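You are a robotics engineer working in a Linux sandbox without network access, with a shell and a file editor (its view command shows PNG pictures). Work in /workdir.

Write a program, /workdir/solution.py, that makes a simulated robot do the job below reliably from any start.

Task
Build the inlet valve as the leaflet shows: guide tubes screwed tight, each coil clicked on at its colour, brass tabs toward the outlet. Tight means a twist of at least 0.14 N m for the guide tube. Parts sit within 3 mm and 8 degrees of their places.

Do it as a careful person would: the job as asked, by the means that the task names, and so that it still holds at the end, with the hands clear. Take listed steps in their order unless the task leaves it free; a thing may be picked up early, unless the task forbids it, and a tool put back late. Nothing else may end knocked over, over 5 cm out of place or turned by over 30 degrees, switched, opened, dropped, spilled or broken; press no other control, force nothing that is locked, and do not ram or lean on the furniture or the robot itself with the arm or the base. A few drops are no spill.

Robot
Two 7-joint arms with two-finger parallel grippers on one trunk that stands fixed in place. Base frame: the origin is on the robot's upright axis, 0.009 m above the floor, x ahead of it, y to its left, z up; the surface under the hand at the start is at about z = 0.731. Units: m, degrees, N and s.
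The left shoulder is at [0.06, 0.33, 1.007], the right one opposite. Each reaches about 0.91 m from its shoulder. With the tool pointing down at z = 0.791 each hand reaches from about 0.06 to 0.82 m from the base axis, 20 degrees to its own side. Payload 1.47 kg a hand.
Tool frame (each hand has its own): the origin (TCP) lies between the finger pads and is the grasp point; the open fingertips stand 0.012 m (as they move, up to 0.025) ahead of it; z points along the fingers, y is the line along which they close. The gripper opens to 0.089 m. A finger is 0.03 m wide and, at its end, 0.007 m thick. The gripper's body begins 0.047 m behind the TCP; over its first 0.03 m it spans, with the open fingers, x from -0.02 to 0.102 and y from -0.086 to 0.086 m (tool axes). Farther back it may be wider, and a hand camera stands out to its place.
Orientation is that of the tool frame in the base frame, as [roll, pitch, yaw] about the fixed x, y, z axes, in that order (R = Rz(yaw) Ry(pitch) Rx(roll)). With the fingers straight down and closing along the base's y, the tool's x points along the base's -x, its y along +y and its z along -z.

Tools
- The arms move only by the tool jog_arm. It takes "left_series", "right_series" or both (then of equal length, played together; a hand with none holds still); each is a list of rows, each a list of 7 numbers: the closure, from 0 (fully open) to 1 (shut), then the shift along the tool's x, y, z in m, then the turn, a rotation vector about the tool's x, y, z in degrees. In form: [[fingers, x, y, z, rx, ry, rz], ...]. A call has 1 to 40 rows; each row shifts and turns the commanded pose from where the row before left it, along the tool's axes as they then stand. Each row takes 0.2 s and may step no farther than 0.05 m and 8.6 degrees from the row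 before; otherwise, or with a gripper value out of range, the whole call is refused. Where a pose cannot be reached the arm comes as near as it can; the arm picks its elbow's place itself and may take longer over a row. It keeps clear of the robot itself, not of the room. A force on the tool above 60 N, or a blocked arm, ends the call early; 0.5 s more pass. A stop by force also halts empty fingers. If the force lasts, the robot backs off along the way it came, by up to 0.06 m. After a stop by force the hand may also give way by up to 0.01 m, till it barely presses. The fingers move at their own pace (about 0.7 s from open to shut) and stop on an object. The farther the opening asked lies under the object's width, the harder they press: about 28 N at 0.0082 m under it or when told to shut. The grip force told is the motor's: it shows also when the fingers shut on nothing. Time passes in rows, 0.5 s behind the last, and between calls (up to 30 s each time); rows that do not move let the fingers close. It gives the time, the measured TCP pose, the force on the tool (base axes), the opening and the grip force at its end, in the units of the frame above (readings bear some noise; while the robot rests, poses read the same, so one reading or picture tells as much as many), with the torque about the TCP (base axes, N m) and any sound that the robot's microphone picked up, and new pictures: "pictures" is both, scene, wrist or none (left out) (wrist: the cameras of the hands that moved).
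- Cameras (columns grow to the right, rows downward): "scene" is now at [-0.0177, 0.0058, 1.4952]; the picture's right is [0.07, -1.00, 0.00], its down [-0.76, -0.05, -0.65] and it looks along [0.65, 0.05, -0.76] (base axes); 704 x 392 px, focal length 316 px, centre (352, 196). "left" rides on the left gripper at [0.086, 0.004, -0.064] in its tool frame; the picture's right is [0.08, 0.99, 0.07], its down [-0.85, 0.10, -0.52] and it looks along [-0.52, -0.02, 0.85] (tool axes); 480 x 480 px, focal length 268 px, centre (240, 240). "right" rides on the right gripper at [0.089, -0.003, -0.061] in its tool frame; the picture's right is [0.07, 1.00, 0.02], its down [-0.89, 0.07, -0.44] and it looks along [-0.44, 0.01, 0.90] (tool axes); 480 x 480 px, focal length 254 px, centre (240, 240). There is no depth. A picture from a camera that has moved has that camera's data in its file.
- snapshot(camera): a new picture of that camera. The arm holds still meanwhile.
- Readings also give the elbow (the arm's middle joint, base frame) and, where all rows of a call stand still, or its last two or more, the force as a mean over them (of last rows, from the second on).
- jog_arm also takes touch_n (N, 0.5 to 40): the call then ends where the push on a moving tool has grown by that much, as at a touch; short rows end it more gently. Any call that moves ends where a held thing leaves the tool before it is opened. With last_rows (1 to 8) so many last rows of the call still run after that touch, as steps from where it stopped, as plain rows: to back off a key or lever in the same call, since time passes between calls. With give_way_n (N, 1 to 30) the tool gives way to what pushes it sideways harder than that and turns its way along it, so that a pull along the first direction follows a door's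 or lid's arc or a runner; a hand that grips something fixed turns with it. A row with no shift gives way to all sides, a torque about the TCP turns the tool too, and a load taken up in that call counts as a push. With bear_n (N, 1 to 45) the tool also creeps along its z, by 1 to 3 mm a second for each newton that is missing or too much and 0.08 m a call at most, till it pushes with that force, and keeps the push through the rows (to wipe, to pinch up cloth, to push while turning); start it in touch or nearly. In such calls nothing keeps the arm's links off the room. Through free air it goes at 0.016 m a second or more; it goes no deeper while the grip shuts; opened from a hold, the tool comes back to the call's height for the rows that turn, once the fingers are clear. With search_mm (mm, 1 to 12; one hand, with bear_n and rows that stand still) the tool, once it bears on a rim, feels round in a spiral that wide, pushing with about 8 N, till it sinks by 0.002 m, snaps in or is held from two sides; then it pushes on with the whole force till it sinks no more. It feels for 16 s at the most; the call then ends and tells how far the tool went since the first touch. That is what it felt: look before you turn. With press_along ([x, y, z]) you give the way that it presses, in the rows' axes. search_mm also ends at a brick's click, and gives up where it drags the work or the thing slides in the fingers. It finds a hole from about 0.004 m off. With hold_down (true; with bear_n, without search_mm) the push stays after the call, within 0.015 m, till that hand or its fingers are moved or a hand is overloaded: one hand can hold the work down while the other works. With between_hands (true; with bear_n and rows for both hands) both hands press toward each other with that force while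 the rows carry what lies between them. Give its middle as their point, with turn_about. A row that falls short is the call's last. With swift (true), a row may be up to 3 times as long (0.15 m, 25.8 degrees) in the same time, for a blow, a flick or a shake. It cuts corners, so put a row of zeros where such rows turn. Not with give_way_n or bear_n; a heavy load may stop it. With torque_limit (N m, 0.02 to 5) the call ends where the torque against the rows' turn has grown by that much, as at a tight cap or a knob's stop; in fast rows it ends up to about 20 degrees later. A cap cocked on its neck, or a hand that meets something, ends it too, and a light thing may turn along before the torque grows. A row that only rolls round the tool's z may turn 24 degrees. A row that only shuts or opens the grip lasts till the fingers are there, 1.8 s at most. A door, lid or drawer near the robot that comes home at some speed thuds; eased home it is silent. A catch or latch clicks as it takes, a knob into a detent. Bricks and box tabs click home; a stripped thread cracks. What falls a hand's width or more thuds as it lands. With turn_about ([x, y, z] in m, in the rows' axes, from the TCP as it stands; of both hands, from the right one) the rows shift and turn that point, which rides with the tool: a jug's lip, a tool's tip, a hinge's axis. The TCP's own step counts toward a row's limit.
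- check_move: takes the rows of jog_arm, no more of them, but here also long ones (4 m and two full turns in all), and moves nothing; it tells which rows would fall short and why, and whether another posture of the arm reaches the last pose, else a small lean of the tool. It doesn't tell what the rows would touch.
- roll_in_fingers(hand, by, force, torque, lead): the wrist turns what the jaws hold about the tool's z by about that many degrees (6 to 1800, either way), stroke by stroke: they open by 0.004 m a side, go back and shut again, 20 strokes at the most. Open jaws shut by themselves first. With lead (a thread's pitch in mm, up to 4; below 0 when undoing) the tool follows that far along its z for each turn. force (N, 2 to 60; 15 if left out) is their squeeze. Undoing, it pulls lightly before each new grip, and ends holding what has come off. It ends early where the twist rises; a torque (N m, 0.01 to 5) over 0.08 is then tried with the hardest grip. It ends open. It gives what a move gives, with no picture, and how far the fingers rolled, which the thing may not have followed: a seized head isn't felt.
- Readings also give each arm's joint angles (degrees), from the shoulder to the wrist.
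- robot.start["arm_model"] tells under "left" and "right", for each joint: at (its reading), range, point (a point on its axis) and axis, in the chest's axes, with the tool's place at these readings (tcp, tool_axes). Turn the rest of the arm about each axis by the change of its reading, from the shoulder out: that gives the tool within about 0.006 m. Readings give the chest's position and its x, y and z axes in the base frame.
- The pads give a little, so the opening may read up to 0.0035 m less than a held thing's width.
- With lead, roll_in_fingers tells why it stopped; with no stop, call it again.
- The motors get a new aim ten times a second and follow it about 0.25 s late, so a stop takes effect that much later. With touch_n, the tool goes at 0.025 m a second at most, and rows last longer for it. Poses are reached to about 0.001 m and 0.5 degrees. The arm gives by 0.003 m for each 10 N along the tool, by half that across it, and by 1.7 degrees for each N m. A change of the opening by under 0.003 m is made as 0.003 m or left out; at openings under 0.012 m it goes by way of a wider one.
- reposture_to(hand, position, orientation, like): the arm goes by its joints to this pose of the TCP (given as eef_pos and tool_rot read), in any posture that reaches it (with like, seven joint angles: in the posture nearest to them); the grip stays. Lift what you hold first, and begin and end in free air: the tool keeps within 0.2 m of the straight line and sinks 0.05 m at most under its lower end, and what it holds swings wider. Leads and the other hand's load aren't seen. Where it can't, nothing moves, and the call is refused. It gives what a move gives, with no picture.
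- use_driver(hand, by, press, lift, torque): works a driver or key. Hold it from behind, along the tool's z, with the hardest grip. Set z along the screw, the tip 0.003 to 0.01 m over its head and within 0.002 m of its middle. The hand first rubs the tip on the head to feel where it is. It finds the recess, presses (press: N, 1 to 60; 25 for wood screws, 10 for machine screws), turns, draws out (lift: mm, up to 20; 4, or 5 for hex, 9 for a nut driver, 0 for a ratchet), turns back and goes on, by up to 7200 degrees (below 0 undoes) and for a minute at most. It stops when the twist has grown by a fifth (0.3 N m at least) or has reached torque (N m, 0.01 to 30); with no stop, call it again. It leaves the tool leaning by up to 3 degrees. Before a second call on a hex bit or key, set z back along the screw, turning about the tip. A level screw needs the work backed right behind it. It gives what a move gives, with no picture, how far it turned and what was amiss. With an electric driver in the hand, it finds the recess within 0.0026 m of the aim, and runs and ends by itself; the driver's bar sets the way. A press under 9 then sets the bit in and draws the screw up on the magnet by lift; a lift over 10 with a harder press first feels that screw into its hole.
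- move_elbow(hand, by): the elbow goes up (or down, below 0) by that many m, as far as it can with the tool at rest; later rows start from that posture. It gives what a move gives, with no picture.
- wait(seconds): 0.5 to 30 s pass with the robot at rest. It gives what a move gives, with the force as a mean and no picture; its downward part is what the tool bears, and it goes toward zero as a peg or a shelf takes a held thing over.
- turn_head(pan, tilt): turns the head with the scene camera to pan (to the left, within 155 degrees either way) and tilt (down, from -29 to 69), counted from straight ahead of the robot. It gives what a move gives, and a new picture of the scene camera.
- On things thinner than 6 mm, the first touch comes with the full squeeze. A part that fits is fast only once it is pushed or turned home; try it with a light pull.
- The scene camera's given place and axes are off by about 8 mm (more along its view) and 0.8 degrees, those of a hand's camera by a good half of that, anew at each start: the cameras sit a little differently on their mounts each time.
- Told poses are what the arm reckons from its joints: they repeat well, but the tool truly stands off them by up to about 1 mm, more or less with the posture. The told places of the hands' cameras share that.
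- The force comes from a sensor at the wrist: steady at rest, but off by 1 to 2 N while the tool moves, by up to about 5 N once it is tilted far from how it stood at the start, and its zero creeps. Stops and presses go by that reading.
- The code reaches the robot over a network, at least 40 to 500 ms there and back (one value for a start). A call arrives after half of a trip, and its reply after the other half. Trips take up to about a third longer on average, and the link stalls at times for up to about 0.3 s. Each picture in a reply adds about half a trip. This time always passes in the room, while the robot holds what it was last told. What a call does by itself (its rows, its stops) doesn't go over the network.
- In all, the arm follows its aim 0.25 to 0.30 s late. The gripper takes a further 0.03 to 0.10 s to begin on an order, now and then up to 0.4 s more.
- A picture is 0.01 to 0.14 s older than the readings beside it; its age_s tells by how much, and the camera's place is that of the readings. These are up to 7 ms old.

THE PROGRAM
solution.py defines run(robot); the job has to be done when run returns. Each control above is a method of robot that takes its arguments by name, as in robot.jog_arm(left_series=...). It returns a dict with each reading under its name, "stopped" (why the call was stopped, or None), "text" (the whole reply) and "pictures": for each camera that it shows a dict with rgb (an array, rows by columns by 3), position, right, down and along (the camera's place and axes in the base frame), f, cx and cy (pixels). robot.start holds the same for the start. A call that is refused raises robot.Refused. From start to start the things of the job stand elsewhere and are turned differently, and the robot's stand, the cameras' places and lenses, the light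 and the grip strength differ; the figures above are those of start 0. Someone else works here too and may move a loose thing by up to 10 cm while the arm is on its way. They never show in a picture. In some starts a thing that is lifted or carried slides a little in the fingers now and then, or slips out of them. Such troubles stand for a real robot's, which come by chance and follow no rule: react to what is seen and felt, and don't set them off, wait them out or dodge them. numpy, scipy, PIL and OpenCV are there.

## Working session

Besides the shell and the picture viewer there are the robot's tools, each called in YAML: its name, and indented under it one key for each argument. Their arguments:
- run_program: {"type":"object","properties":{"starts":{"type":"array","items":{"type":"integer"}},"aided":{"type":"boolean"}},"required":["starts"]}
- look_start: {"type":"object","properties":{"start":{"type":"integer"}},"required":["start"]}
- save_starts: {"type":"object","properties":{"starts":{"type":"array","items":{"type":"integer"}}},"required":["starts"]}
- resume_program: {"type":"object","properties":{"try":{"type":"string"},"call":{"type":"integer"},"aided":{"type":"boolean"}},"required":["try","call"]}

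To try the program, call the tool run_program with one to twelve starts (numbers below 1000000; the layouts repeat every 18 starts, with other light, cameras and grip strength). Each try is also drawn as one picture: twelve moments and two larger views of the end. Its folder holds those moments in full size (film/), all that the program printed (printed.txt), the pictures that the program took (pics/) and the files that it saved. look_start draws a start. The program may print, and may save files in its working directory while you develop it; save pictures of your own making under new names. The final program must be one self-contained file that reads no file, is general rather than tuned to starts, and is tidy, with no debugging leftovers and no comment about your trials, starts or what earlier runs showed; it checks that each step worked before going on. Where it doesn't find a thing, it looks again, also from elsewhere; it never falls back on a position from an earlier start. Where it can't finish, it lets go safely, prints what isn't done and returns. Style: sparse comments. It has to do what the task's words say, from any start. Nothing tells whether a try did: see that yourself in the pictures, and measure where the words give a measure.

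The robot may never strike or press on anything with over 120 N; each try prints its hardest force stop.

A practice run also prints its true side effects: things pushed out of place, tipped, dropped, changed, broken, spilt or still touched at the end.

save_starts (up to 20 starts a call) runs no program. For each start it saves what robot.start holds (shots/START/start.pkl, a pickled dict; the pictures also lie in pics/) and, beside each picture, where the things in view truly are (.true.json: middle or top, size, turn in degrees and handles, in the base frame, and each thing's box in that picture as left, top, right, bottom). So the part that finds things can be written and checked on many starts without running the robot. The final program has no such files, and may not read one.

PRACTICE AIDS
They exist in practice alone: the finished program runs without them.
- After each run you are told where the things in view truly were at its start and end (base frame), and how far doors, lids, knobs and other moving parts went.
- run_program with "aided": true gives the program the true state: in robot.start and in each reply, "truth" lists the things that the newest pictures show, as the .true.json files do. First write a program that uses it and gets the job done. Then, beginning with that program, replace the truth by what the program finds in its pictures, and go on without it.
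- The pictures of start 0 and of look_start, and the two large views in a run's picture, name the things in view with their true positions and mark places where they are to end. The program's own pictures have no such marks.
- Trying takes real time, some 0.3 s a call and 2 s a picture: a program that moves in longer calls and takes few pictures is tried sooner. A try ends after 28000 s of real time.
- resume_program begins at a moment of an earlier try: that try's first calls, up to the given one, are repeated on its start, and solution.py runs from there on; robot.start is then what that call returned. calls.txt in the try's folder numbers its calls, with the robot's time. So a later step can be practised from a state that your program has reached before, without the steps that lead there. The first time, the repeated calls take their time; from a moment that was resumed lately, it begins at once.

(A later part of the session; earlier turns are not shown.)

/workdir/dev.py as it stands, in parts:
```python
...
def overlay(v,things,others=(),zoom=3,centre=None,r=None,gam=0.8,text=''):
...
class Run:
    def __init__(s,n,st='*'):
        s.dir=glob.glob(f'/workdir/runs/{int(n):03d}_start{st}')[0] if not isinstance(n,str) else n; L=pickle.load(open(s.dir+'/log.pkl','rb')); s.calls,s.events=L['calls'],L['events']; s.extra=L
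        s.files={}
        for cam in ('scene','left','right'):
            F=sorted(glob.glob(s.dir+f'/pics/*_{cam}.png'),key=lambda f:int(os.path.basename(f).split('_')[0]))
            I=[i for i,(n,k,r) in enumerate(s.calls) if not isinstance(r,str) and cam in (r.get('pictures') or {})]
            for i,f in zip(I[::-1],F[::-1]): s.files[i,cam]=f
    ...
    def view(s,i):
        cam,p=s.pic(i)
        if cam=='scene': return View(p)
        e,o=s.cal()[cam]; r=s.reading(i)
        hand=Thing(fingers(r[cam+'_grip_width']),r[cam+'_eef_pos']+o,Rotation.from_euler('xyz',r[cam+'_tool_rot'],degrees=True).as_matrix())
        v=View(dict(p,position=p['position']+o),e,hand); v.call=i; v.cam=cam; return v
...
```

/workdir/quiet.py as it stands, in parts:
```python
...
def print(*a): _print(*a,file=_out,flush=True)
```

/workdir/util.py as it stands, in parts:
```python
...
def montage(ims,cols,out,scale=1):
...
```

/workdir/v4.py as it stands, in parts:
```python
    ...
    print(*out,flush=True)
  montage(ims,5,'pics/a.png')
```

run_program:
  starts: [126,127,128,129,131,132,134,135,137,139]
  aided: true

```text
start 126: the program ran to its end; ended at 1809 s after 456 calls; force stops 0; side effects: none; picture: runs/028_start126/film.png
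truly, at the start (base frame, m): inlet valve body middle [0.606, 0.064, 0.755], turned -100.0 degrees; diaphragm middle [0.627, 0.433, 0.745], turned -179.0 degrees; plunger middle [0.582, 0.373, 0.749], turned 21.0 degrees; filter screen middle [0.615, 0.307, 0.747], turned 84.0 degrees; diaphragm middle [0.592, -0.145, 0.745], turned -34.0 degrees; plunger middle [0.563, -0.2, 0.749], turned 34.0 degrees; filter screen middle [0.577, -0.257, 0.747], turned 93.0 degrees; guide tube middle [0.69, 0.415, 0.764], turned -147.0 degrees; red coil middle [0.69, -0.238, 0.75], turned -148.0 degrees; guide tube middle [0.642, -0.132, 0.764], turned 168.0 degrees; blue coil middle [0.707, 0.323, 0.75], turned 119.0 degrees; beige parts tray middle [0.637, -0.182, 0.738], turned -79.0 degrees; white parts tray middle [0.648, 0.382, 0.738], turned -90.0 degrees
truly, at the end (base frame, m): inlet valve body middle [0.605, 0.064, 0.755], turned -100.0 degrees; filter screen middle [0.562, 0.03, 0.769], turned -100.0 degrees; filter screen middle [0.576, 0.11, 0.769], turned 80.0 degrees; guide tube middle [0.635, 0.1, 0.802], turned -134.0 degrees; red coil middle [0.642, 0.099, 0.812], turned -100.0 degrees; guide tube middle [0.621, 0.02, 0.802], turned -167.0 degrees; blue coil middle [0.629, 0.019, 0.812], turned -100.0 degrees; white parts tray middle [0.648, 0.382, 0.738], turned -90.0 degrees; beige parts tray middle [0.637, -0.182, 0.738], turned -79.0 degrees

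start 127: the simulator could not run this start; take another

start 128: the program ran to its end; ended at 4002 s after 695 calls; force stops 0; side effects: iv tube1 was dropped, not set down; picture: runs/028_start128/film.png
truly, at the start (base frame, m): inlet valve body middle [0.611, -0.004, 0.762], turned -75.0 degrees; diaphragm middle [0.527, 0.355, 0.753], turned 122.0 degrees; plunger middle [0.525, 0.284, 0.757], turned 107.0 degrees; filter screen middle [0.51, 0.247, 0.755], turned -26.0 degrees; diaphragm middle [0.539, -0.204, 0.753], turned 64.0 degrees; plunger middle [0.531, -0.264, 0.757], turned -15.0 degrees; filter screen middle [0.541, -0.304, 0.755], turned -47.0 degrees; guide tube middle [0.623, 0.331, 0.77], turned 33.0 degrees; red coil middle [0.626, -0.283, 0.758], turned -146.0 degrees; guide tube middle [0.597, -0.211, 0.77], turned -78.0 degrees; blue coil middle [0.61, 0.241, 0.758], turned -12.0 degrees; white parts tray middle [0.582, 0.297, 0.747], turned -94.0 degrees; beige parts tray middle [0.576, -0.249, 0.747], turned -96.0 degrees
truly, at the end (base frame, m): inlet valve body middle [0.611, -0.004, 0.762], turned -75.0 degrees; guide tube middle [0.64, -0.034, 0.804], turned -68.0 degrees; red coil middle [0.626, -0.283, 0.758], turned -146.0 degrees; guide tube middle [0.575, 0.003, 0.764], turned 117.0 degrees; blue coil middle [0.61, 0.241, 0.758], turned -12.0 degrees; white parts tray middle [0.582, 0.297, 0.747], turned -94.0 degrees; beige parts tray middle [0.576, -0.249, 0.747], turned -96.0 degrees
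Giving up: the work does not get on.
Not done: the guide tube on the HOT side.
Not done: the coil on the HOT side.
Not done: the coil on the COLD side.

start 129: the simulator could not run this start; take another

start 131: the program ran to its end; ended at 1827 s after 471 calls; force stops 0; side effects: none; picture: runs/028_start131/film.png
truly, at the start (base frame, m): inlet valve body middle [0.636, 0.025, 0.758], turned -107.0 degrees; diaphragm middle [0.603, 0.295, 0.748], turned 166.0 degrees; plunger middle [0.581, 0.272, 0.752], turned -164.0 degrees; filter screen middle [0.578, 0.21, 0.75], turned -25.0 degrees; diaphragm middle [0.587, -0.186, 0.748], turned -33.0 degrees; plunger middle [0.58, -0.234, 0.752], turned -50.0 degrees; filter screen middle [0.604, -0.299, 0.75], turned 91.0 degrees; guide tube middle [0.677, 0.283, 0.767], turned 118.0 degrees; red coil middle [0.675, 0.195, 0.753], turned 62.0 degrees; guide tube middle [0.663, -0.173, 0.767], turned -121.0 degrees; blue coil middle [0.658, -0.299, 0.753], turned 29.0 degrees; beige parts tray middle [0.63, -0.25, 0.741], turned -86.0 degrees; white parts tray middle [0.64, 0.255, 0.741], turned -87.0 degrees
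truly, at the end (base frame, m): inlet valve body middle [0.636, 0.025, 0.758], turned -107.0 degrees; diaphragm middle [0.603, 0.295, 0.748], turned 166.0 degrees; filter screen middle [0.589, -0.002, 0.772], turned -107.0 degrees; diaphragm middle [0.587, -0.186, 0.748], turned -33.0 degrees; plunger middle [0.58, -0.234, 0.752], turned -50.0 degrees; filter screen middle [0.613, 0.041, 0.756], turned 75.0 degrees; guide tube middle [0.677, 0.283, 0.767], turned 118.0 degrees; red coil middle [0.675, 0.195, 0.753], turned 62.0 degrees; guide tube middle [0.663, -0.173, 0.767], turned -121.0 degrees; blue coil middle [0.658, -0.299, 0.753], turned 29.0 degrees; beige parts tray middle [0.63, -0.25, 0.741], turned -86.0 degrees; white parts tray middle [0.64, 0.255, 0.741], turned -87.0 degrees
Giving up: the work does not get on.
Not done: the filter screen on the HOT side.
Not done: the diaphragm on the HOT side.
Not done: the diaphragm on the COLD side.
Not done: the plunger on the HOT side.
Not done: the plunger on the COLD side.
Not done: the guide tube on the HOT side.
Not done: the guide tube on the COLD side.
Not done: the coil on the HOT side.
Not done: the coil on the COLD side.

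start 132: the program ran to its end; ended at 586 s after 112 calls; force stops 0; side effects: iv screen1 was dropped, not set down; picture: runs/028_start132/film.png
truly, at the start (base frame, m): inlet valve body middle [0.628, 0.124, 0.757], turned -81.0 degrees; diaphragm middle [0.574, 0.463, 0.747], turned 2.0 degrees; plunger middle [0.549, 0.396, 0.751], turned 68.0 degrees; filter screen middle [0.552, 0.351, 0.749], turned 80.0 degrees; diaphragm middle [0.62, -0.096, 0.747], turned -174.0 degrees; plunger middle [0.555, -0.156, 0.751], turned -174.0 degrees; filter screen middle [0.528, -0.23, 0.749], turned 96.0 degrees; guide tube middle [0.672, 0.451, 0.765], turned 98.0 degrees; red coil middle [0.63, 0.34, 0.752], turned -172.0 degrees; guide tube middle [0.671, -0.183, 0.765], turned 163.0 degrees; blue coil middle [0.624, -0.258, 0.752], turned -1.0 degrees; beige parts tray middle [0.618, -0.186, 0.74], turned -122.0 degrees; white parts tray middle [0.619, 0.399, 0.74], turned -100.0 degrees
truly, at the end (base frame, m): inlet valve body middle [0.628, 0.124, 0.757], turned -81.0 degrees; diaphragm middle [0.574, 0.463, 0.747], turned 2.0 degrees; plunger middle [0.549, 0.396, 0.751], turned 68.0 degrees; filter screen middle [0.599, 0.079, 0.77], turned -81.0 degrees; diaphragm middle [0.62, -0.096, 0.747], turned -174.0 degrees; plunger middle [0.556, -0.156, 0.751], turned -174.0 degrees; filter screen middle [0.547, -0.148, 0.757], turned 81.0 degrees; guide tube middle [0.672, 0.451, 0.765], turned 98.0 degrees; red coil middle [0.63, 0.34, 0.752], turned -172.0 degrees; guide tube middle [0.671, -0.183, 0.765], turned 163.0 degrees; blue coil middle [0.624, -0.258, 0.752], turned -1.0 degrees; white parts tray middle [0.619, 0.399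, 0.74], turned -100.0 degrees; beige parts tray middle [0.618, -0.186, 0.74], turned -122.0 degrees
Giving up: the work does not get on.
Not done: the filter screen on the HOT side.
Not done: the diaphragm on the HOT side.
Not done: the diaphragm on the COLD side.
Not done: the plunger on the HOT side.
Not done: the plunger on the COLD side.
Not done: the guide tube on the HOT side.
Not done: the guide tube on the COLD side.
Not done: the coil on the HOT side.
Not done: the coil on the COLD side.

start 134: the simulator could not run this start; take another

start 135: the simulator could not run this start; take another

start 137: the program ran to its end; ended at 1634 s after 310 calls; force stops 0; side effects: none; picture: runs/028_start137/film.png
truly, at the start (base frame, m): inlet valve body middle [0.623, -0.053, 0.772], turned -98.0 degrees; diaphragm middle [0.652, 0.261, 0.762], turned 44.0 degrees; plunger middle [0.622, 0.177, 0.766], turned -103.0 degrees; filter screen middle [0.612, 0.139, 0.764], turned -12.0 degrees; diaphragm middle [0.63, -0.279, 0.762], turned 4.0 degrees; plunger middle [0.64, -0.346, 0.766], turned 113.0 degrees; filter screen middle [0.602, -0.397, 0.764], turned 16.0 degrees; guide tube middle [0.706, 0.222, 0.78], turned 124.0 degrees; red coil middle [0.702, -0.409, 0.767], turned 41.0 degrees; guide tube middle [0.7, -0.309, 0.78], turned -33.0 degrees; blue coil middle [0.709, 0.101, 0.767], turned -156.0 degrees; beige parts tray middle [0.66, -0.359, 0.756], turned -99.0 degrees
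truly, at the end (base frame, m): inlet valve body middle [0.623, -0.053, 0.772], turned -98.0 degrees; diaphragm middle [0.649, -0.02, 0.796], turned 6.0 degrees; plunger middle [0.649, -0.02, 0.809], turned 32.0 degrees; filter screen middle [0.594, -0.012, 0.785], turned -98.0 degrees; diaphragm middle [0.638, -0.093, 0.796], turned 107.0 degrees; plunger middle [0.638, -0.093, 0.809], turned 134.0 degrees; filter screen middle [0.584, -0.085, 0.785], turned -98.0 degrees; guide tube middle [0.706, 0.222, 0.78], turned 124.0 degrees; red coil middle [0.702, -0.409, 0.767], turned 41.0 degrees; guide tube middle [0.661, -0.125, 0.769], turned -4.0 degrees; blue coil middle [0.709, 0.101, 0.767], turned -156.0 degrees; beige parts tray middle [0.66, -0.359, 0.756], turned -99.0 degrees; white parts tray middle [0.683, 0.179, 0.756], turned -99.0 degrees
Giving up: the work does not get on.
Not done: the guide tube on the HOT side.
Not done: the guide tube on the COLD side.
Not done: the coil on the HOT side.
Not done: the coil on the COLD side.

start 139: the program ran to its end; ended at 1727 s after 485 calls; force stops 0; side effects: none; picture: runs/028_start139/film.png
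truly, at the start (base frame, m): inlet valve body middle [0.69, -0.008, 0.755], turned -102.0 degrees; diaphragm middle [0.613, 0.307, 0.745], turned -16.0 degrees; plunger middle [0.603, 0.26, 0.75], turned 46.0 degrees; filter screen middle [0.57, 0.17, 0.748], turned -15.0 degrees; diaphragm middle [0.646, -0.284, 0.745], turned -169.0 degrees; plunger middle [0.675, -0.279, 0.75], turned -49.0 degrees; filter screen middle [0.712, -0.36, 0.748], turned -50.0 degrees; guide tube middle [0.705, 0.277, 0.763], turned -174.0 degrees; red coil middle [0.672, 0.203, 0.75], turned -165.0 degrees; guide tube middle [0.715, -0.235, 0.763], turned -156.0 degrees; blue coil middle [0.782, -0.276, 0.75], turned 37.0 degrees; beige parts tray middle [0.714, -0.28, 0.739], turned -55.0 degrees; white parts tray middle [0.648, 0.229, 0.739], turned -100.0 degrees
truly, at the end (base frame, m): inlet valve body middle [0.689, -0.009, 0.755], turned -103.0 degrees; filter screen middle [0.664, 0.034, 0.767], turned -103.0 degrees; filter screen middle [0.649, -0.037, 0.767], turned 77.0 degrees; guide tube middle [0.718, 0.023, 0.797], turned -22.0 degrees; red coil middle [0.725, 0.021, 0.806], turned -102.0 degrees; guide tube middle [0.702, -0.049, 0.797], turned -161.0 degrees; blue coil middle [0.709, -0.05, 0.806], turned -103.0 degrees; white parts tray middle [0.648, 0.229, 0.739], turned -100.0 degrees; beige parts tray middle [0.714, -0.28, 0.739], turned -55.0 degrees
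```

```bash
cd /workdir; cat src/*.py wrap.py > solution.py; cat > ev.sh <<'E'
# ev.sh dir : short story of a run
awk '/^[0-9]+ [lr] /{c=$1} /^(PLAN (TEST|RIGHT)|SETBACK|END|SLID|PECK|REFUSED|Traceback)/{print c, $0}' $1/out.txt | sed -E 's/; the comm.*//; s/(green|grey|black) //; s/ screen//; s/ side 0//; s/ cost inf//; s/PLAN //; s/SETBACK \S+/!/; s/ [0-9.]+s$//; s/ dT.*//' | grep -v "dropped for the test" | cut -c1-${2:-130}
E
for d in runs/028_*; do echo "== $d $(stat -c %y $d/out.txt | cut -c12-19) $(grep -E '^[0-9]+ [lr] ' $d/out.txt | tail -1 | cut -c1-50)"; bash ev.sh $d 100 | head -24; done
```

```text
== runs/028_start126 03:28:48 456 r finish.use.park.go 1809.0 [539.6 -339.5 959.
52 TEST filter 25 27
70 RIGHT filter left tilt 89 scant 0 lean 0@28 > 0@-79 ptilt 89>89
89 RIGHT filter right tilt -35 scant 0 lean 55@21 > 35@58 ptilt 90>0
108 ! the filter is not between the fingers
145 TEST diaphragm 5 12
171 TEST plunger 0 8
182 RIGHT plunger right tilt -66 scant 3 lean 24@-80 > 24@0 ptilt 90>90
185 ! the fingers met something beside the plunger
195 RIGHT plunger left tilt -35 scant 0 lean 55@-32 > 35@-39 ptilt 90>0
199 ! the fingers met something beside the plunger
210 RIGHT plunger right tilt 90 scant 0 lean 0@94 > 0@78 ptilt 90>90
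213 ! the fingers met something beside the plunger
223 RIGHT plunger left tilt -35 scant 0 lean 55@-29 > 35@-39 ptilt 90>0
227 ! the fingers met something beside the plunger
235 RIGHT plunger left tilt -35 scant 0 lean 55@-33 > 35@-39 ptilt 90>0
239 ! the fingers met something beside the plunger
250 RIGHT plunger right tilt 65 scant 5 lean 24@103 > 24@79 ptilt 89>89
267 RIGHT plunger left tilt -35 scant 5 lean 55@-23 > 35@-39 ptilt 90>0
357 TEST guide tube 3 12
437 TEST blue coil 8 17
456 END [] 213 MB
== runs/028_start127 02:57:00 64 r recover.scan.views_of.look.go 335.0 [618.6 -4
48 TEST filter 2 11
56 RIGHT filter right tilt -119 scant 7 lean 0@-69 > 0@41 ptilt 119>119
60 ! the filter is not in the fingers
== runs/028_start128 04:38:31 695 l finish.use.park.go 4001.8 [540.4 355.8 960.5
37 TEST filter 4 11
45 RIGHT filter left tilt -91 scant 0 lean 0@8 > 0@0 ptilt 91>91
62 RIGHT filter left tilt -36 scant 0 lean 55@0 > 35@-58 ptilt 91>1
105 TEST diaphragm 2 8
147 TEST plunger 5 11
155 RIGHT plunger right tilt -35 scant 5 lean 55@-3 > 35@19 ptilt 90>0
248 TEST guide tube 8 10
293 ! no guide tube can be brought to its seat
336 ! no guide tube can be brought to its seat
375 ! no guide tube can be brought to its seat
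424 ! no guide tube can be brought to its seat
462 ! no guide tube can be brought to its seat
511 ! no guide tube can be brought to its seat
551 ! no guide tube can be brought to its seat
600 ! no guide tube can be brought to its seat
638 ! no guide tube can be brought to its seat
688 ! no guide tube can be brought to its seat
695 END [('guide tube', -1), ('coil', -1), ('coil', 1)] 213 MB
== runs/028_start129 03:08:37 259 l recover.scan.views_of.use.park.go 957.4 [539
38 TEST filter 9 14
61 ! the filter is not in the fingers
119 TEST diaphragm 3 9
128 RIGHT diaphragm right tilt 109 scant 0 lean 0@18 > 0@78 ptilt 109>109
144 RIGHT diaphragm left tilt -54 scant 3 lean 55@-21 > 35@-58 ptilt 109>19
153 SLID diaphragm 7.0
180 TEST plunger 7 10
189 ! no way to get at the plunger
196 RIGHT plunger right tilt -92 scant 7 lean 0@66 > 0@0 ptilt 92>92
216 RIGHT plunger left tilt -35 scant 5 lean 55@5 > 35@-38 ptilt 90>0
226 ! the left arm falls short
229 REFUSED reposture_to it found no way there; nothing moved
234 ! the left arm falls short
239 REFUSED reposture_to it found no way there; nothing moved
244 ! the left arm falls short
249 REFUSED reposture_to it found no way there; nothing moved
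254 ! the left arm falls short
259 REFUSED reposture_to it found no way there; nothing moved
== runs/028_start131 03:16:26 471 l finish.use.park.go 1826.9 [540.0 368.5 960.1
48 TEST filter 11 13
89 ! no filter can be brought to its seat
131 ! no filter can be brought to its seat
169 ! no filter can be brought to its seat
214 ! no filter can be brought to its seat
252 ! no filter can be brought to its seat
298 ! no filter can be brought to its seat
337 ! no filter can be brought to its seat
381 ! no filter can be brought to its seat
419 ! no filter can be brought to its seat
464 ! no filter can be brought to its seat
471 END [('filter', -1), ('diaphragm', -1), ('diaphragm', 1), ('plunger', -1), ('plunger', 1), ('gui
== runs/028_start132 03:03:43 112 r finish.use.park.go 586.2 [540.0 -321.6 960.9
48 TEST filter 3 12
59 ! the fingers met something beside the filter
74 ! no way to get at the filter
78 ! no way to get at the filter
82 ! no way to get at the filter
86 ! no way to get at the filter
90 ! no way to get at the filter
94 ! no way to get at the filter
98 ! no way to get at the filter
102 ! no way to get at the filter
106 ! no way to get at the filter
112 END [('filter', -1), ('diaphragm', -1), ('diaphragm', 1), ('plunger', -1), ('plunger', 1), ('gui
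== runs/028_start134 03:17:28 356 r recover.back_off 1297.2 [637.7 -258.9 901.0]
36 TEST filter 6 12
88 TEST diaphragm 0 9
126 TEST plunger 5 11
134 RIGHT plunger left tilt -35 scant 5 lean 54@-25 > 35@-38 ptilt 89>0
233 TEST guide tube 8 11
243 RIGHT guide tube left tilt 132 scant 5 lean 24@-67 > 24@-79 ptilt 108>108
263 RIGHT guide tube right tilt -54 scant 0 lean 55@27 > 35@-0 ptilt 109>19
354 TEST blue coil 1 22
== runs/028_start135 02:58:02 107 r recover.back_off 485.2 [493.8 -283.0 901.4] 
60 TEST filter 12 14
106 ! no filter can be brought to its seat
== runs/028_start137 03:34:22 310 r finish.use.park.go 1633.9 [539.4 -378.1 959.
38 TEST filter 10 13
75 TEST diaphragm 4 7
125 TEST plunger 5 8
133 RIGHT plunger left tilt 90 scant 5 lean 0@-66 > 0@-78 ptilt 90>90
149 RIGHT plunger right tilt -35 scant 5 lean 55@30 > 35@0 ptilt 90>0
181 TEST guide tube 5 9
192 ! the guide tube is not where it was
205 ! the guide tube is not where it was
219 ! the guide tube is not where it was
233 ! the guide tube is not where it was
246 ! the guide tube is not where it was
260 ! the guide tube is not where it was
274 ! the guide tube is not where it was
281 ! the guide tube is not where it was
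291 ! the guide tube is not where it was
304 ! the guide tube is not where it was
310 END [('guide tube', -1), ('guide tube', 1), ('coil', -1), ('coil', 1)] 213 MB
== runs/028_start139 03:28:31 485 r finish.use.park.go 1727.2 [540.5 -360.6 960.
37 TEST filter 17 19
45 RIGHT filter right tilt -64 scant 5 lean 55@32 > 35@19 ptilt 119>29
93 TEST diaphragm 2 10
130 TEST plunger 5 8
138 RIGHT plunger right tilt -89 scant 3 lean 0@44 > 0@0 ptilt 89>89
155 RIGHT plunger left tilt -35 scant 5 lean 55@-21 > 35@-58 ptilt 90>0
201 TEST guide tube 3 8
209 RIGHT guide tube right tilt 109 scant 0 lean 0@-55 > 0@78 ptilt 109>109
226 RIGHT guide tube left tilt -53 scant 0 lean 55@-26 > 35@-39 ptilt 108>18
302 PECK guide tube [0.3 -1.0 17.2]
420 TEST blue coil 0 9
429 RIGHT blue coil left tilt 90 scant 0 lean 0@-39 > 0@-79 ptilt 90>90
445 RIGHT blue coil right tilt -35 scant 0 lean 54@25 > 35@-1 ptilt 89>0
485 END [] 213 MB
```

```bash
cd /workdir && grep -h "left the tool" runs/0{19,20,21,22,23,24,25,26,27,28}_*/out.txt | grep -E "^[0-9]+ [lr] " | grep -v back_off | sed -E 's/ j \[.*stopped in/ /; s/\(.*//' | cut -c1-90; cat > x1.py <<'E'
from dev import *
ims=[]
for st,call,name in ((128,252,'guide'),(131,52,'filter'),(132,74,'filter'),(137,185,'guide')):
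    R=Run(28,st)
    I=[i for i in range(call-6,call+2) if R.calls[i][2].get('pictures')][-3:]
    c={128:(0.575,0.003,0.764),131:(0.613,0.041,0.756),132:(0.547,-0.148,0.757),137:(0.661,-0.125,0.769)}[st]
    print(st,I,[(x['centre'],x['tilt']) for i in I for x in R.calls[i][2]['truth'] if name in x['name'] and norm(np.subtract(x['centre'],c))<0.02])
    for j in I: ims.append(overlay(R.view(j),[],zoom=2,centre=c,r=80,text=f'{st} {j}'))
montage(ims,6,'pics/a.png')
E
rm -f pics/a.png; python3 x1.py | cut -c1-220;  awk '/^216 /{p=1} /^235 /{p=0} p' runs/028_start129/out.txt | grep -v "FIT\|SUP\|FIND" | sed -E 's/ F \[.* w / w /' | cut -c1-170
```

```text
290 l click.go 865.6 [728.8 17.6 847.8]  row 1 
314 l click.go 919.8 [730.5 18.7 848.0]  row 1 
338 l click.go 973.8 [729.0 18.6 848.0]  row 1 
387 l click.go 1085.2 [731.5 19.0 847.9]  row 1 
411 l click.go 1139.3 [731.4 18.2 847.8]  row 1 
226 l click 701.0 [713.3 167.4 866.1]  row 5 
268 l click 808.3 [665.4 228.8 866.4]  row 5 
223 r click 844.9 [617.4 30.7 859.9]  row 4 
253 r click.go 932.3 [550.8 81.2 866.0]  row 8 
278 r click.go 1005.9 [553.0 80.7 863.6]  row 9 
301 r click.go 1072.4 [553.2 81.4 868.0]  row 10 
325 r click.go 1142.0 [552.3 81.5 863.5]  row 9 
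348 r click.go 1208.5 [553.2 81.6 868.5]  row 10 
372 r click.go 1277.8 [553.7 82.4 865.6]  row 10 
253 r click.go 797.5 [621.0 28.4 862.0]  row 8 
275 r click.go 851.0 [622.0 28.6 866.0]  row 10 
297 r click.go 904.4 [622.7 28.9 866.0]  row 10 
319 r click.go 957.9 [621.6 28.1 865.7]  row 10 
341 r click.go 1011.8 [622.1 29.5 866.0]  row 10 
364 r click.go 1067.2 [623.4 29.4 865.2]  row 10 
267 l click 881.0 [657.0 89.7 853.2]  row 8 
266 l click 898.1 [623.3 85.4 868.3]  row 9 
35 r insert.go 209.8 [556.3 -185.0 858.0]  row 4 
63 l pick 293.0 [489.5 -1.1 823.5]  row 5 
146 r set_down.go 596.1 [724.4 -133.9 867.0]  row 10 
247 l pick 1102.2 [660.3 311.1 827.8]  row 5 
289 l click 941.4 [664.3 229.0 867.3]  row 3 
50 l deliver.set_down.go 244.5 [489.1 -0.6 835.4]  row 9 
243 l click 815.2 [643.7 -18.9 855.0]  row 3 
50 l deliver.insert.go 244.8 [569.2 224.3 859.6]  row 13 
280 r fetch.pick 1058.4 [638.3 -258.9 820.5]  row 5 
289 r fetch.pick 1102.0 [641.5 -256.6 814.6]  row 5 
294 l deliver.insert.go 1038.4 [529.7 15.3 896.6]  row 5 
61 l fetch.pick 306.0 [659.6 126.9 820.7]  row 5 
346 l click 1274.5 [646.9 162.6 868.6]  row 9 
128 [251, 252, 253] [([0.575, 0.003, 0.764], 109), ([0.575, 0.003, 0.764], 109), ([0.575, 0.003, 0.764], 109)]
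131 [46, 52, 53] [([0.613, 0.041, 0.756], 0), ([0.613, 0.041, 0.756], 0)]
132 [72, 73, 74] [([0.547, -0.148, 0.757], 28), ([0.547, -0.148, 0.757], 28), ([0.547, -0.148, 0.757], 28)]
137 [184, 185, 186] [([0.661, -0.125, 0.769], 96), ([0.661, -0.125, 0.769], 96), ([0.661, -0.125, 0.769], 96)]
216 r fetch.views_of.look.go 864.5 [512.0 -20.3 900.3] j [6 21 32 104 -13 58 -94] w 88.8 0.1
PLAN RIGHT plunger left side 0 tilt -35 scant 5 cost inf lean 55@5 > 35@-38 ptilt 90>0 0.0s
217 r fetch.pick.use.park.tuck_elbow 870.4 [512.0 -20.3 900.3] j [6 21 32 104 -13 58 -94] w 88.8 0.0 right hand out of reach, approached as far as the arm can: row 1
218 r fetch.pick.use.park.go 876.6 [540.0 -389.2 960.3] j [-14 3 7 114 -1 63 8] w 88.8 0.1
219 l fetch.pick.go 882.0 [476.3 10.7 835.6] j [175 -41 -126 146 29 -59 -39] w 19.6 0.0
220 l fetch.pick.go 884.1 [474.4 8.8 808.3] j [175 -55 -122 141 32 -71 -47] w 19.6 0.1
221 l fetch.pick.feel 887.7 [474.2 8.5 768.1] j [175 -66 -124 138 26 -76 -51] w 19.6 0.1
222 l fetch.pick 889.8 [474.2 8.5 768.2] j [175 -66 -124 138 26 -76 -51] w 9.2 18.9
223 l fetch.pick 891.6 [474.0 8.5 808.2] j [172 -60 -118 140 32 -74 -52] w 9.2 19.3
224 l deliver.set_down.go 894.0 [468.5 -14.7 860.2] j [176 -74 -92 116 67 -86 -108] w 9.2 19.9 left hand out of reach, approached as far as the arm can: row 8 (row 8: joi
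225 l deliver.set_down.go 895.0 [468.4 -14.5 860.1] j [176 -74 -92 116 67 -86 -108] w 9.2 19.5 left hand out of reach, approached as far as the arm can: row 1 (row 1: joi
226 l deliver.set_down.go 896.1 [468.4 -14.5 860.1] j [176 -74 -92 116 67 -86 -108] w 9.2 19.6 left hand out of reach, approached as far as the arm can: row 1 (row 1: joi
SETBACK deliver.set_down.go the left arm falls short
227 l recover.back_off.feel 899.2 [469.6 -14.3 870.3] j [176 -67 -95 116 72 -81 -106] w 9.2 18.9
228 l recover.back_off 900.1 [470.7 -14.1 870.3] j [176 -67 -95 116 72 -81 -106] w 9.2 19.3
229 l recover.scan.views_of.use.park.go 904.9 [540.6 331.0 959.6] j [142 -57 -97 77 123 -91 -128] w 9.2 19.4
REFUSED reposture_to it found no way there; nothing moved
231 l recover.scan.views_of.look.tuck_elbow 906.8 [540.9 330.6 959.7] j [160 -37 -144 73 159 -77 -150] w 9.2 19.5 left hand out of reach, approached as far as the arm can
232 l recover.scan.views_of.look.go 909.8 [515.8 175.7 931.2] j [159 -68 -88 82 112 -95 -175] w 9.2 18.8 left hand out of reach, approached as far as the arm can: row 11 
233 l recover.scan.views_of.look.go 910.9 [514.7 173.6 929.9] j [159 -68 -88 83 112 -94 -175] w 9.2 19.3 left hand out of reach, approached as far as the arm can: row 1 (
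234 l recover.scan.views_of.look.go 912.0 [513.3 171.2 928.8] j [159 -68 -88 84 111 -94 -176] w 9.2 19.0 left hand out of reach, approached as far as the arm can: row 1 (
SETBACK recover.scan.views_of.look.go the left arm falls shortgrep: runs/020_*/out.txt: No such file or directory
grep: runs/021_*/out.txt: No such file or directory
grep: runs/022_*/out.txt: No such file or directory
grep: runs/023_*/out.txt: No such file or directory
```

View /workdir/pics/a.png

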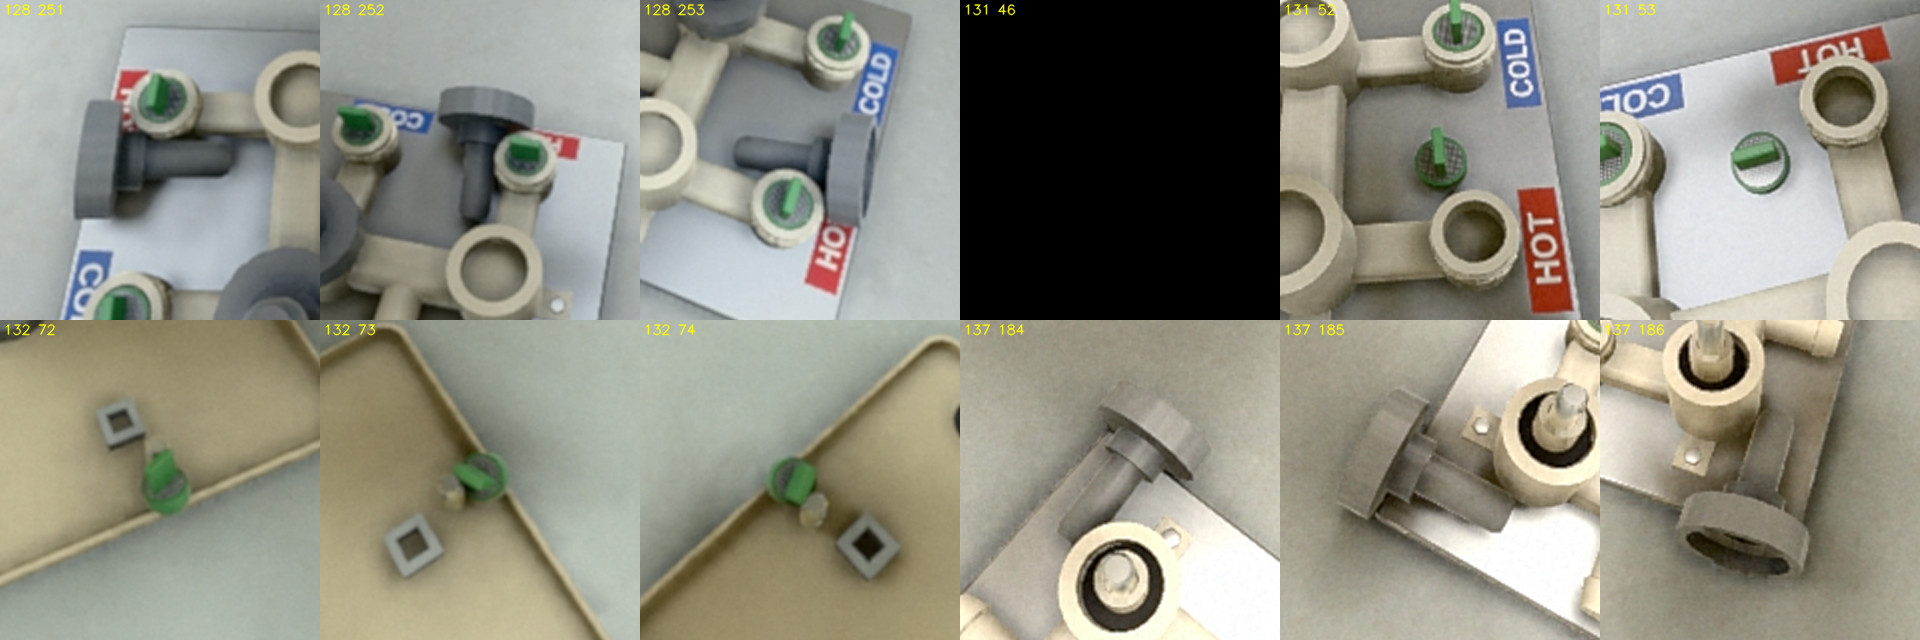

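```bash
cd /workdir; for d in runs/02[678]_*; do awk -v d=${d:5} '/PLAN RIGHT.*lean 5[45]/{p=1; match($0,/lean [^p]*/); printf "%s %s\n   %s\n", d, substr($0,RSTART,22), ""} p&&/^[0-9]+ [lr] .*(pick.feel|set_down.go|let_go.go)/{match($0,/\[[^F]*/); printf "   %s %s", $2, substr($0,RSTART,RLENGTH); if ($0~/let_go/){p=0; print ""}} p&&/SETBACK/{p=0; print ""}' $d/out.txt; done | grep -v '^ *$' | paste - - | sed -E 's/\.[0-9]//g; s/_start/ /' | tr -s ' \t' | cut -c1-215
```

```text
026 133 lean 55@-25 > 35@1 dep	 l [477 7 765] j [54 26 -24 134 134 44 -152] l [461 63 801] j [57 48 -33 82 20 92 -13] l [460 62 799] j [57 48 -33 82 20 92 -13] l [460 63 819] j [56 46 -32 82 18 94 -12] 
026 133 lean 55@-0 > 35@-0 dep	 r [603 -321 763] j [-10 43 12 140 4 -58 -10] r [501 8 833] j [51 68 -38 40 29 114 -11] r [495 3 851] j [52 64 -37 45 26 114 -12] 
026 133 lean 55@-26 > 35@0 dep	 l [480 17 758] j [36 26 -7 133 131 41 -158] l [420 -10 804] j [54 47 -16 78 9 92 -6] l [421 -11 805] j [54 47 -16 76 9 93 -6] l [421 -11 826] j [53 46 -15 76 8 95 -6] 
026 136 lean 55@0 > 35@20 dept	 r [703 -223 777] j [-12 51 28 119 15 -43 -30] r [496 10 820] j [61 65 -42 51 22 105 -29] r [496 10 840] j [61 64 -43 50 22 107 -30] 
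026 136 lean 55@20 > 35@19 dep	 r [481 -12 779] j [19 23 13 133 142 31 -166] r [459 -66 815] j [35 40 4 86 -10 89 -10] r [459 -65 835] j [35 38 4 85 -10 91 -11] 
026 136 lean 55@-1 > 35@-0 dep	 r [704 -155 777] j [22 48 -8 116 -1 -39 8] r [500 7 845] j [42 62 -11 42 8 111 -3] r [494 3 865] j [42 58 -11 46 7 111 -3] 
026 136 lean 55@-28 > 35@0 dep	 l [539 18 773] j [23 29 3 123 125 34 -154] l [484 -30 818] j [45 64 -10 44 8 108 -3] l [479 -26 841] j [45 60 -10 47 7 109 -3] 
027 147 lean 55@-26 > 35@0 pti	 l [484 11 768] j [70 32 -41 135 132 52 -144] l [425 -34 807] j [70 59 -44 68 29 101 -17] l [424 -34 805] j [70 59 -44 68 29 101 -17] l [424 -34 830] j [70 57 -44 67 28 103 -17] 
027 152 lean 55@0 > 35@-58 pti	 l [480 8 765] j [72 52 -40 142 -14 -63 35] l [463 -99 803] j [65 54 -15 66 -14 84 -46] l [463 -99 825] j [65 53 -14 65 -15 86 -47] 
028 126 lean 55@21 > 35@58 pti	 r [445 -7 757] j [20 24 13 137 144 36 -171] r [464 97 791] j [70 57 -22 66 -8 82 -49] r [464 98 818] j [70 54 -22 66 -9 84 -50] 
028 126 lean 55@-32 > 35@-39 p	 l [562 -154 761] j [18 53 31 90 117 9 -155] 
028 126 lean 55@-29 > 35@-39 p	 l [565 -153 761] j [5 61 49 92 83 1 -138] 
028 126 lean 55@-33 > 35@-39 p	 l [562 -154 761] j [-7 86 78 95 57 -29 -136] 
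028 126 lean 55@-23 > 35@-39 p	 l [461 17 757] j [11 25 19 135 140 33 -171] l [451 -102 805] j [59 64 -9 47 -10 100 -32] l [451 -102 824] j [59 63 -9 46 -10 102 -33] 
028 128 lean 55@0 > 35@-58 pti	 l [463 4 767] j [11 46 30 145 8 -63 -24] l [487 -97 801] j [77 67 -46 58 13 86 -60] l [487 -96 829] j [78 65 -47 58 13 89 -61] 
028 128 lean 55@-3 > 35@19 pti	 r [546 116 768] j [16 61 43 112 30 -50 -49] r [483 19 811] j [60 62 -35 55 16 102 -27] r [483 19 831] j [60 61 -33 54 15 104 -27] 
028 129 lean 55@-21 > 35@-58 p	 l [456 15 768] j [40 21 -6 138 148 37 -165] l [549 1 814] j [62 57 -31 66 -2 84 -53] l [549 1 812] j [62 57 -31 66 -2 83 -53] l [549 1 834] j [61 55 -30 65 -4 86 -53] 
028 129 lean 55@5 > 35@-38 pti	 l [474 8 768] j [175 -66 -124 138 26 -76 -51] l [468 -14 860] j [176 -74 -92 116 67 -86 -108] l [468 -14 860] j [176 -74 -92 116 67 -86 -108] l [468 -14 860] j [176 -74 -92 116 67 -86
028 134 lean 54@-25 > 35@-38 p	 l [559 -25 767] j [18 36 14 113 123 26 -154] l [493 -22 815] j [53 54 -12 62 -9 94 -32] l [495 -23 813] j [53 55 -12 61 -9 94 -32] l [494 -23 834] j [53 54 -11 60 -9 96 -32] 
028 134 lean 55@27 > 35@-0 pti	 r [478 -24 765] j [33 24 -4 134 131 39 -158] r [417 26 841] j [47 45 -4 72 2 98 -2] r [417 26 862] j [47 44 -3 71 1 100 -1] 
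028 137 lean 55@30 > 35@0 ptil	 r [482 -16 778] j [37 23 -8 134 127 41 -154] r [428 17 823] j [51 47 -11 73 7 96 -5] r [428 17 821] j [51 47 -11 73 7 95 -5] r [428 16 840] j [50 46 -10 72 6 98 -4] 
028 139 lean 55@32 > 35@19 pti	 r [673 -141 763] j [-42 72 67 114 39 -17 -111] r [503 20 796] j [44 65 -3 45 -6 104 -16] r [499 17 822] j [44 61 -3 47 -7 105 -16] 
028 139 lean 55@-21 > 35@-58 p	 l [480 15 761] j [28 25 3 133 140 36 -164] l [549 15 805] j [57 54 -23 69 -8 82 -49] l [549 15 824] j [56 52 -22 68 -10 84 -49] 
028 139 lean 55@-26 > 35@-39 p	 l [478 22 759] j [56 27 -27 136 134 46 -152] l [554 48 830] j [55 61 -36 56 9 98 -42] l [554 48 850] j [55 61 -37 54 9 100 -43] 
028 139 lean 54@25 > 35@-1 pti	 r [478 -9 766] j [22 25 9 132 133 34 -162] r [460 -65 801] j [32 43 2 84 -1 89 2] r [459 -64 820] j [32 41 2 83 -1 91 2] 
```

```bash
cd /workdir && awk '/^[0-9]+ [lr] /{c=$1} c>=178 && c<=256' runs/028_start126/out.txt | grep -E "pick.feel|PLAN|SUP fetch.pick" | sed -E 's/ j \[[^]]*\]//; s/ side 0//' | cut -c1-150; cat > x1.py <<'E'
from dev import *
ims=[]
R=Run(28,126)
for j in (185,199,213,227): ims.append(overlay(R.view(j),[],zoom=1,text=f'{j}'))
montage(ims,4,'pics/a.png')
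E
rm -f pics/a.png; python3 x1.py
```

```text
PLAN RIGHT plunger right tilt -66 scant 3 cost inf lean 24@-80 > 24@0 ptilt 90>90 2.0s
    SUP fetch.pick.confirm plunger 0.41 [578.3 -188.8 738.5] dT [1.2 0.3 -0.5] Ttilt 90
185 r fetch.pick.feel 770.9 [566.1 -164.1 763.3] F [0.0 -0.1 0.5] Tz -0.01 w 19.5 0.5 stopped in row 12 (right hand): FORCE as
PLAN RIGHT plunger left tilt -35 scant 0 cost inf lean 55@-32 > 35@-39 ptilt 90>0 0.1s
    SUP fetch.pick.confirm plunger 0.43 [577.0 -189.2 738.4] dT [0.6 0.3 -0.6] Ttilt 90
199 l fetch.pick.feel 843.6 [562.6 -154.4 761.4] F [-1.6 -0.5 0.8] Tz 0.18 w 19.5 0.1 stopped in row 12 (left hand): FORCE as 
PLAN RIGHT plunger right tilt 90 scant 0 cost inf lean 0@94 > 0@78 ptilt 90>90 2.2s
    SUP fetch.pick.confirm plunger 0.45 [576.1 -189.1 738.5] dT [-0.1 0.4 -0.5] Ttilt 90
213 r fetch.pick.feel 918.4 [564.2 -159.6 761.9] F [0.4 -0.5 0.1] Tz 0.0 w 20.3 0.4 stopped in row 11 (right hand): FORCE as
PLAN RIGHT plunger left tilt -35 scant 0 cost inf lean 55@-29 > 35@-39 ptilt 90>0 0.1s
    SUP fetch.pick.confirm plunger 0.31 [574.0 -190.2 738.5] dT [-0.7 -0.2 -0.5] Ttilt 90
227 l fetch.pick.feel 990.6 [565.2 -153.8 761.4] F [-1.5 -0.3 0.5] Tz 0.18 w 19.5 0.0 stopped in row 12 (left hand): FORCE as 
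PLAN RIGHT plunger left tilt -35 scant 0 cost inf lean 55@-33 > 35@-39 ptilt 90>0 0.1s
    SUP fetch.pick.confirm plunger 0.41 [577.2 -189.0 738.4] dT [0.6 0.4 -0.6] Ttilt 90
239 l fetch.pick.feel 1050.8 [562.7 -154.3 761.4] F [-1.5 -0.5 0.8] Tz 0.19 w 19.5 0.1 stopped in row 12 (left hand): FORCE as 
PLAN RIGHT plunger right tilt 65 scant 5 cost inf lean 24@103 > 24@79 ptilt 89>89 2.9s
    SUP fetch.pick.confirm plunger 0.42 [577.2 -189.0 738.6] dT [0.3 0.2 -0.3] Ttilt 90
253 r fetch.pick.feel 1126.3 [566.4 -166.4 763.2] F [0.3 -0.5 0.2] Tz 0.01 w 20.0 0.0
    SUP fetch.pick.confirm plunger 0.35 [576.7 -188.5 738.6] dT [-0.2 0.7 -0.3] Ttilt 90
```

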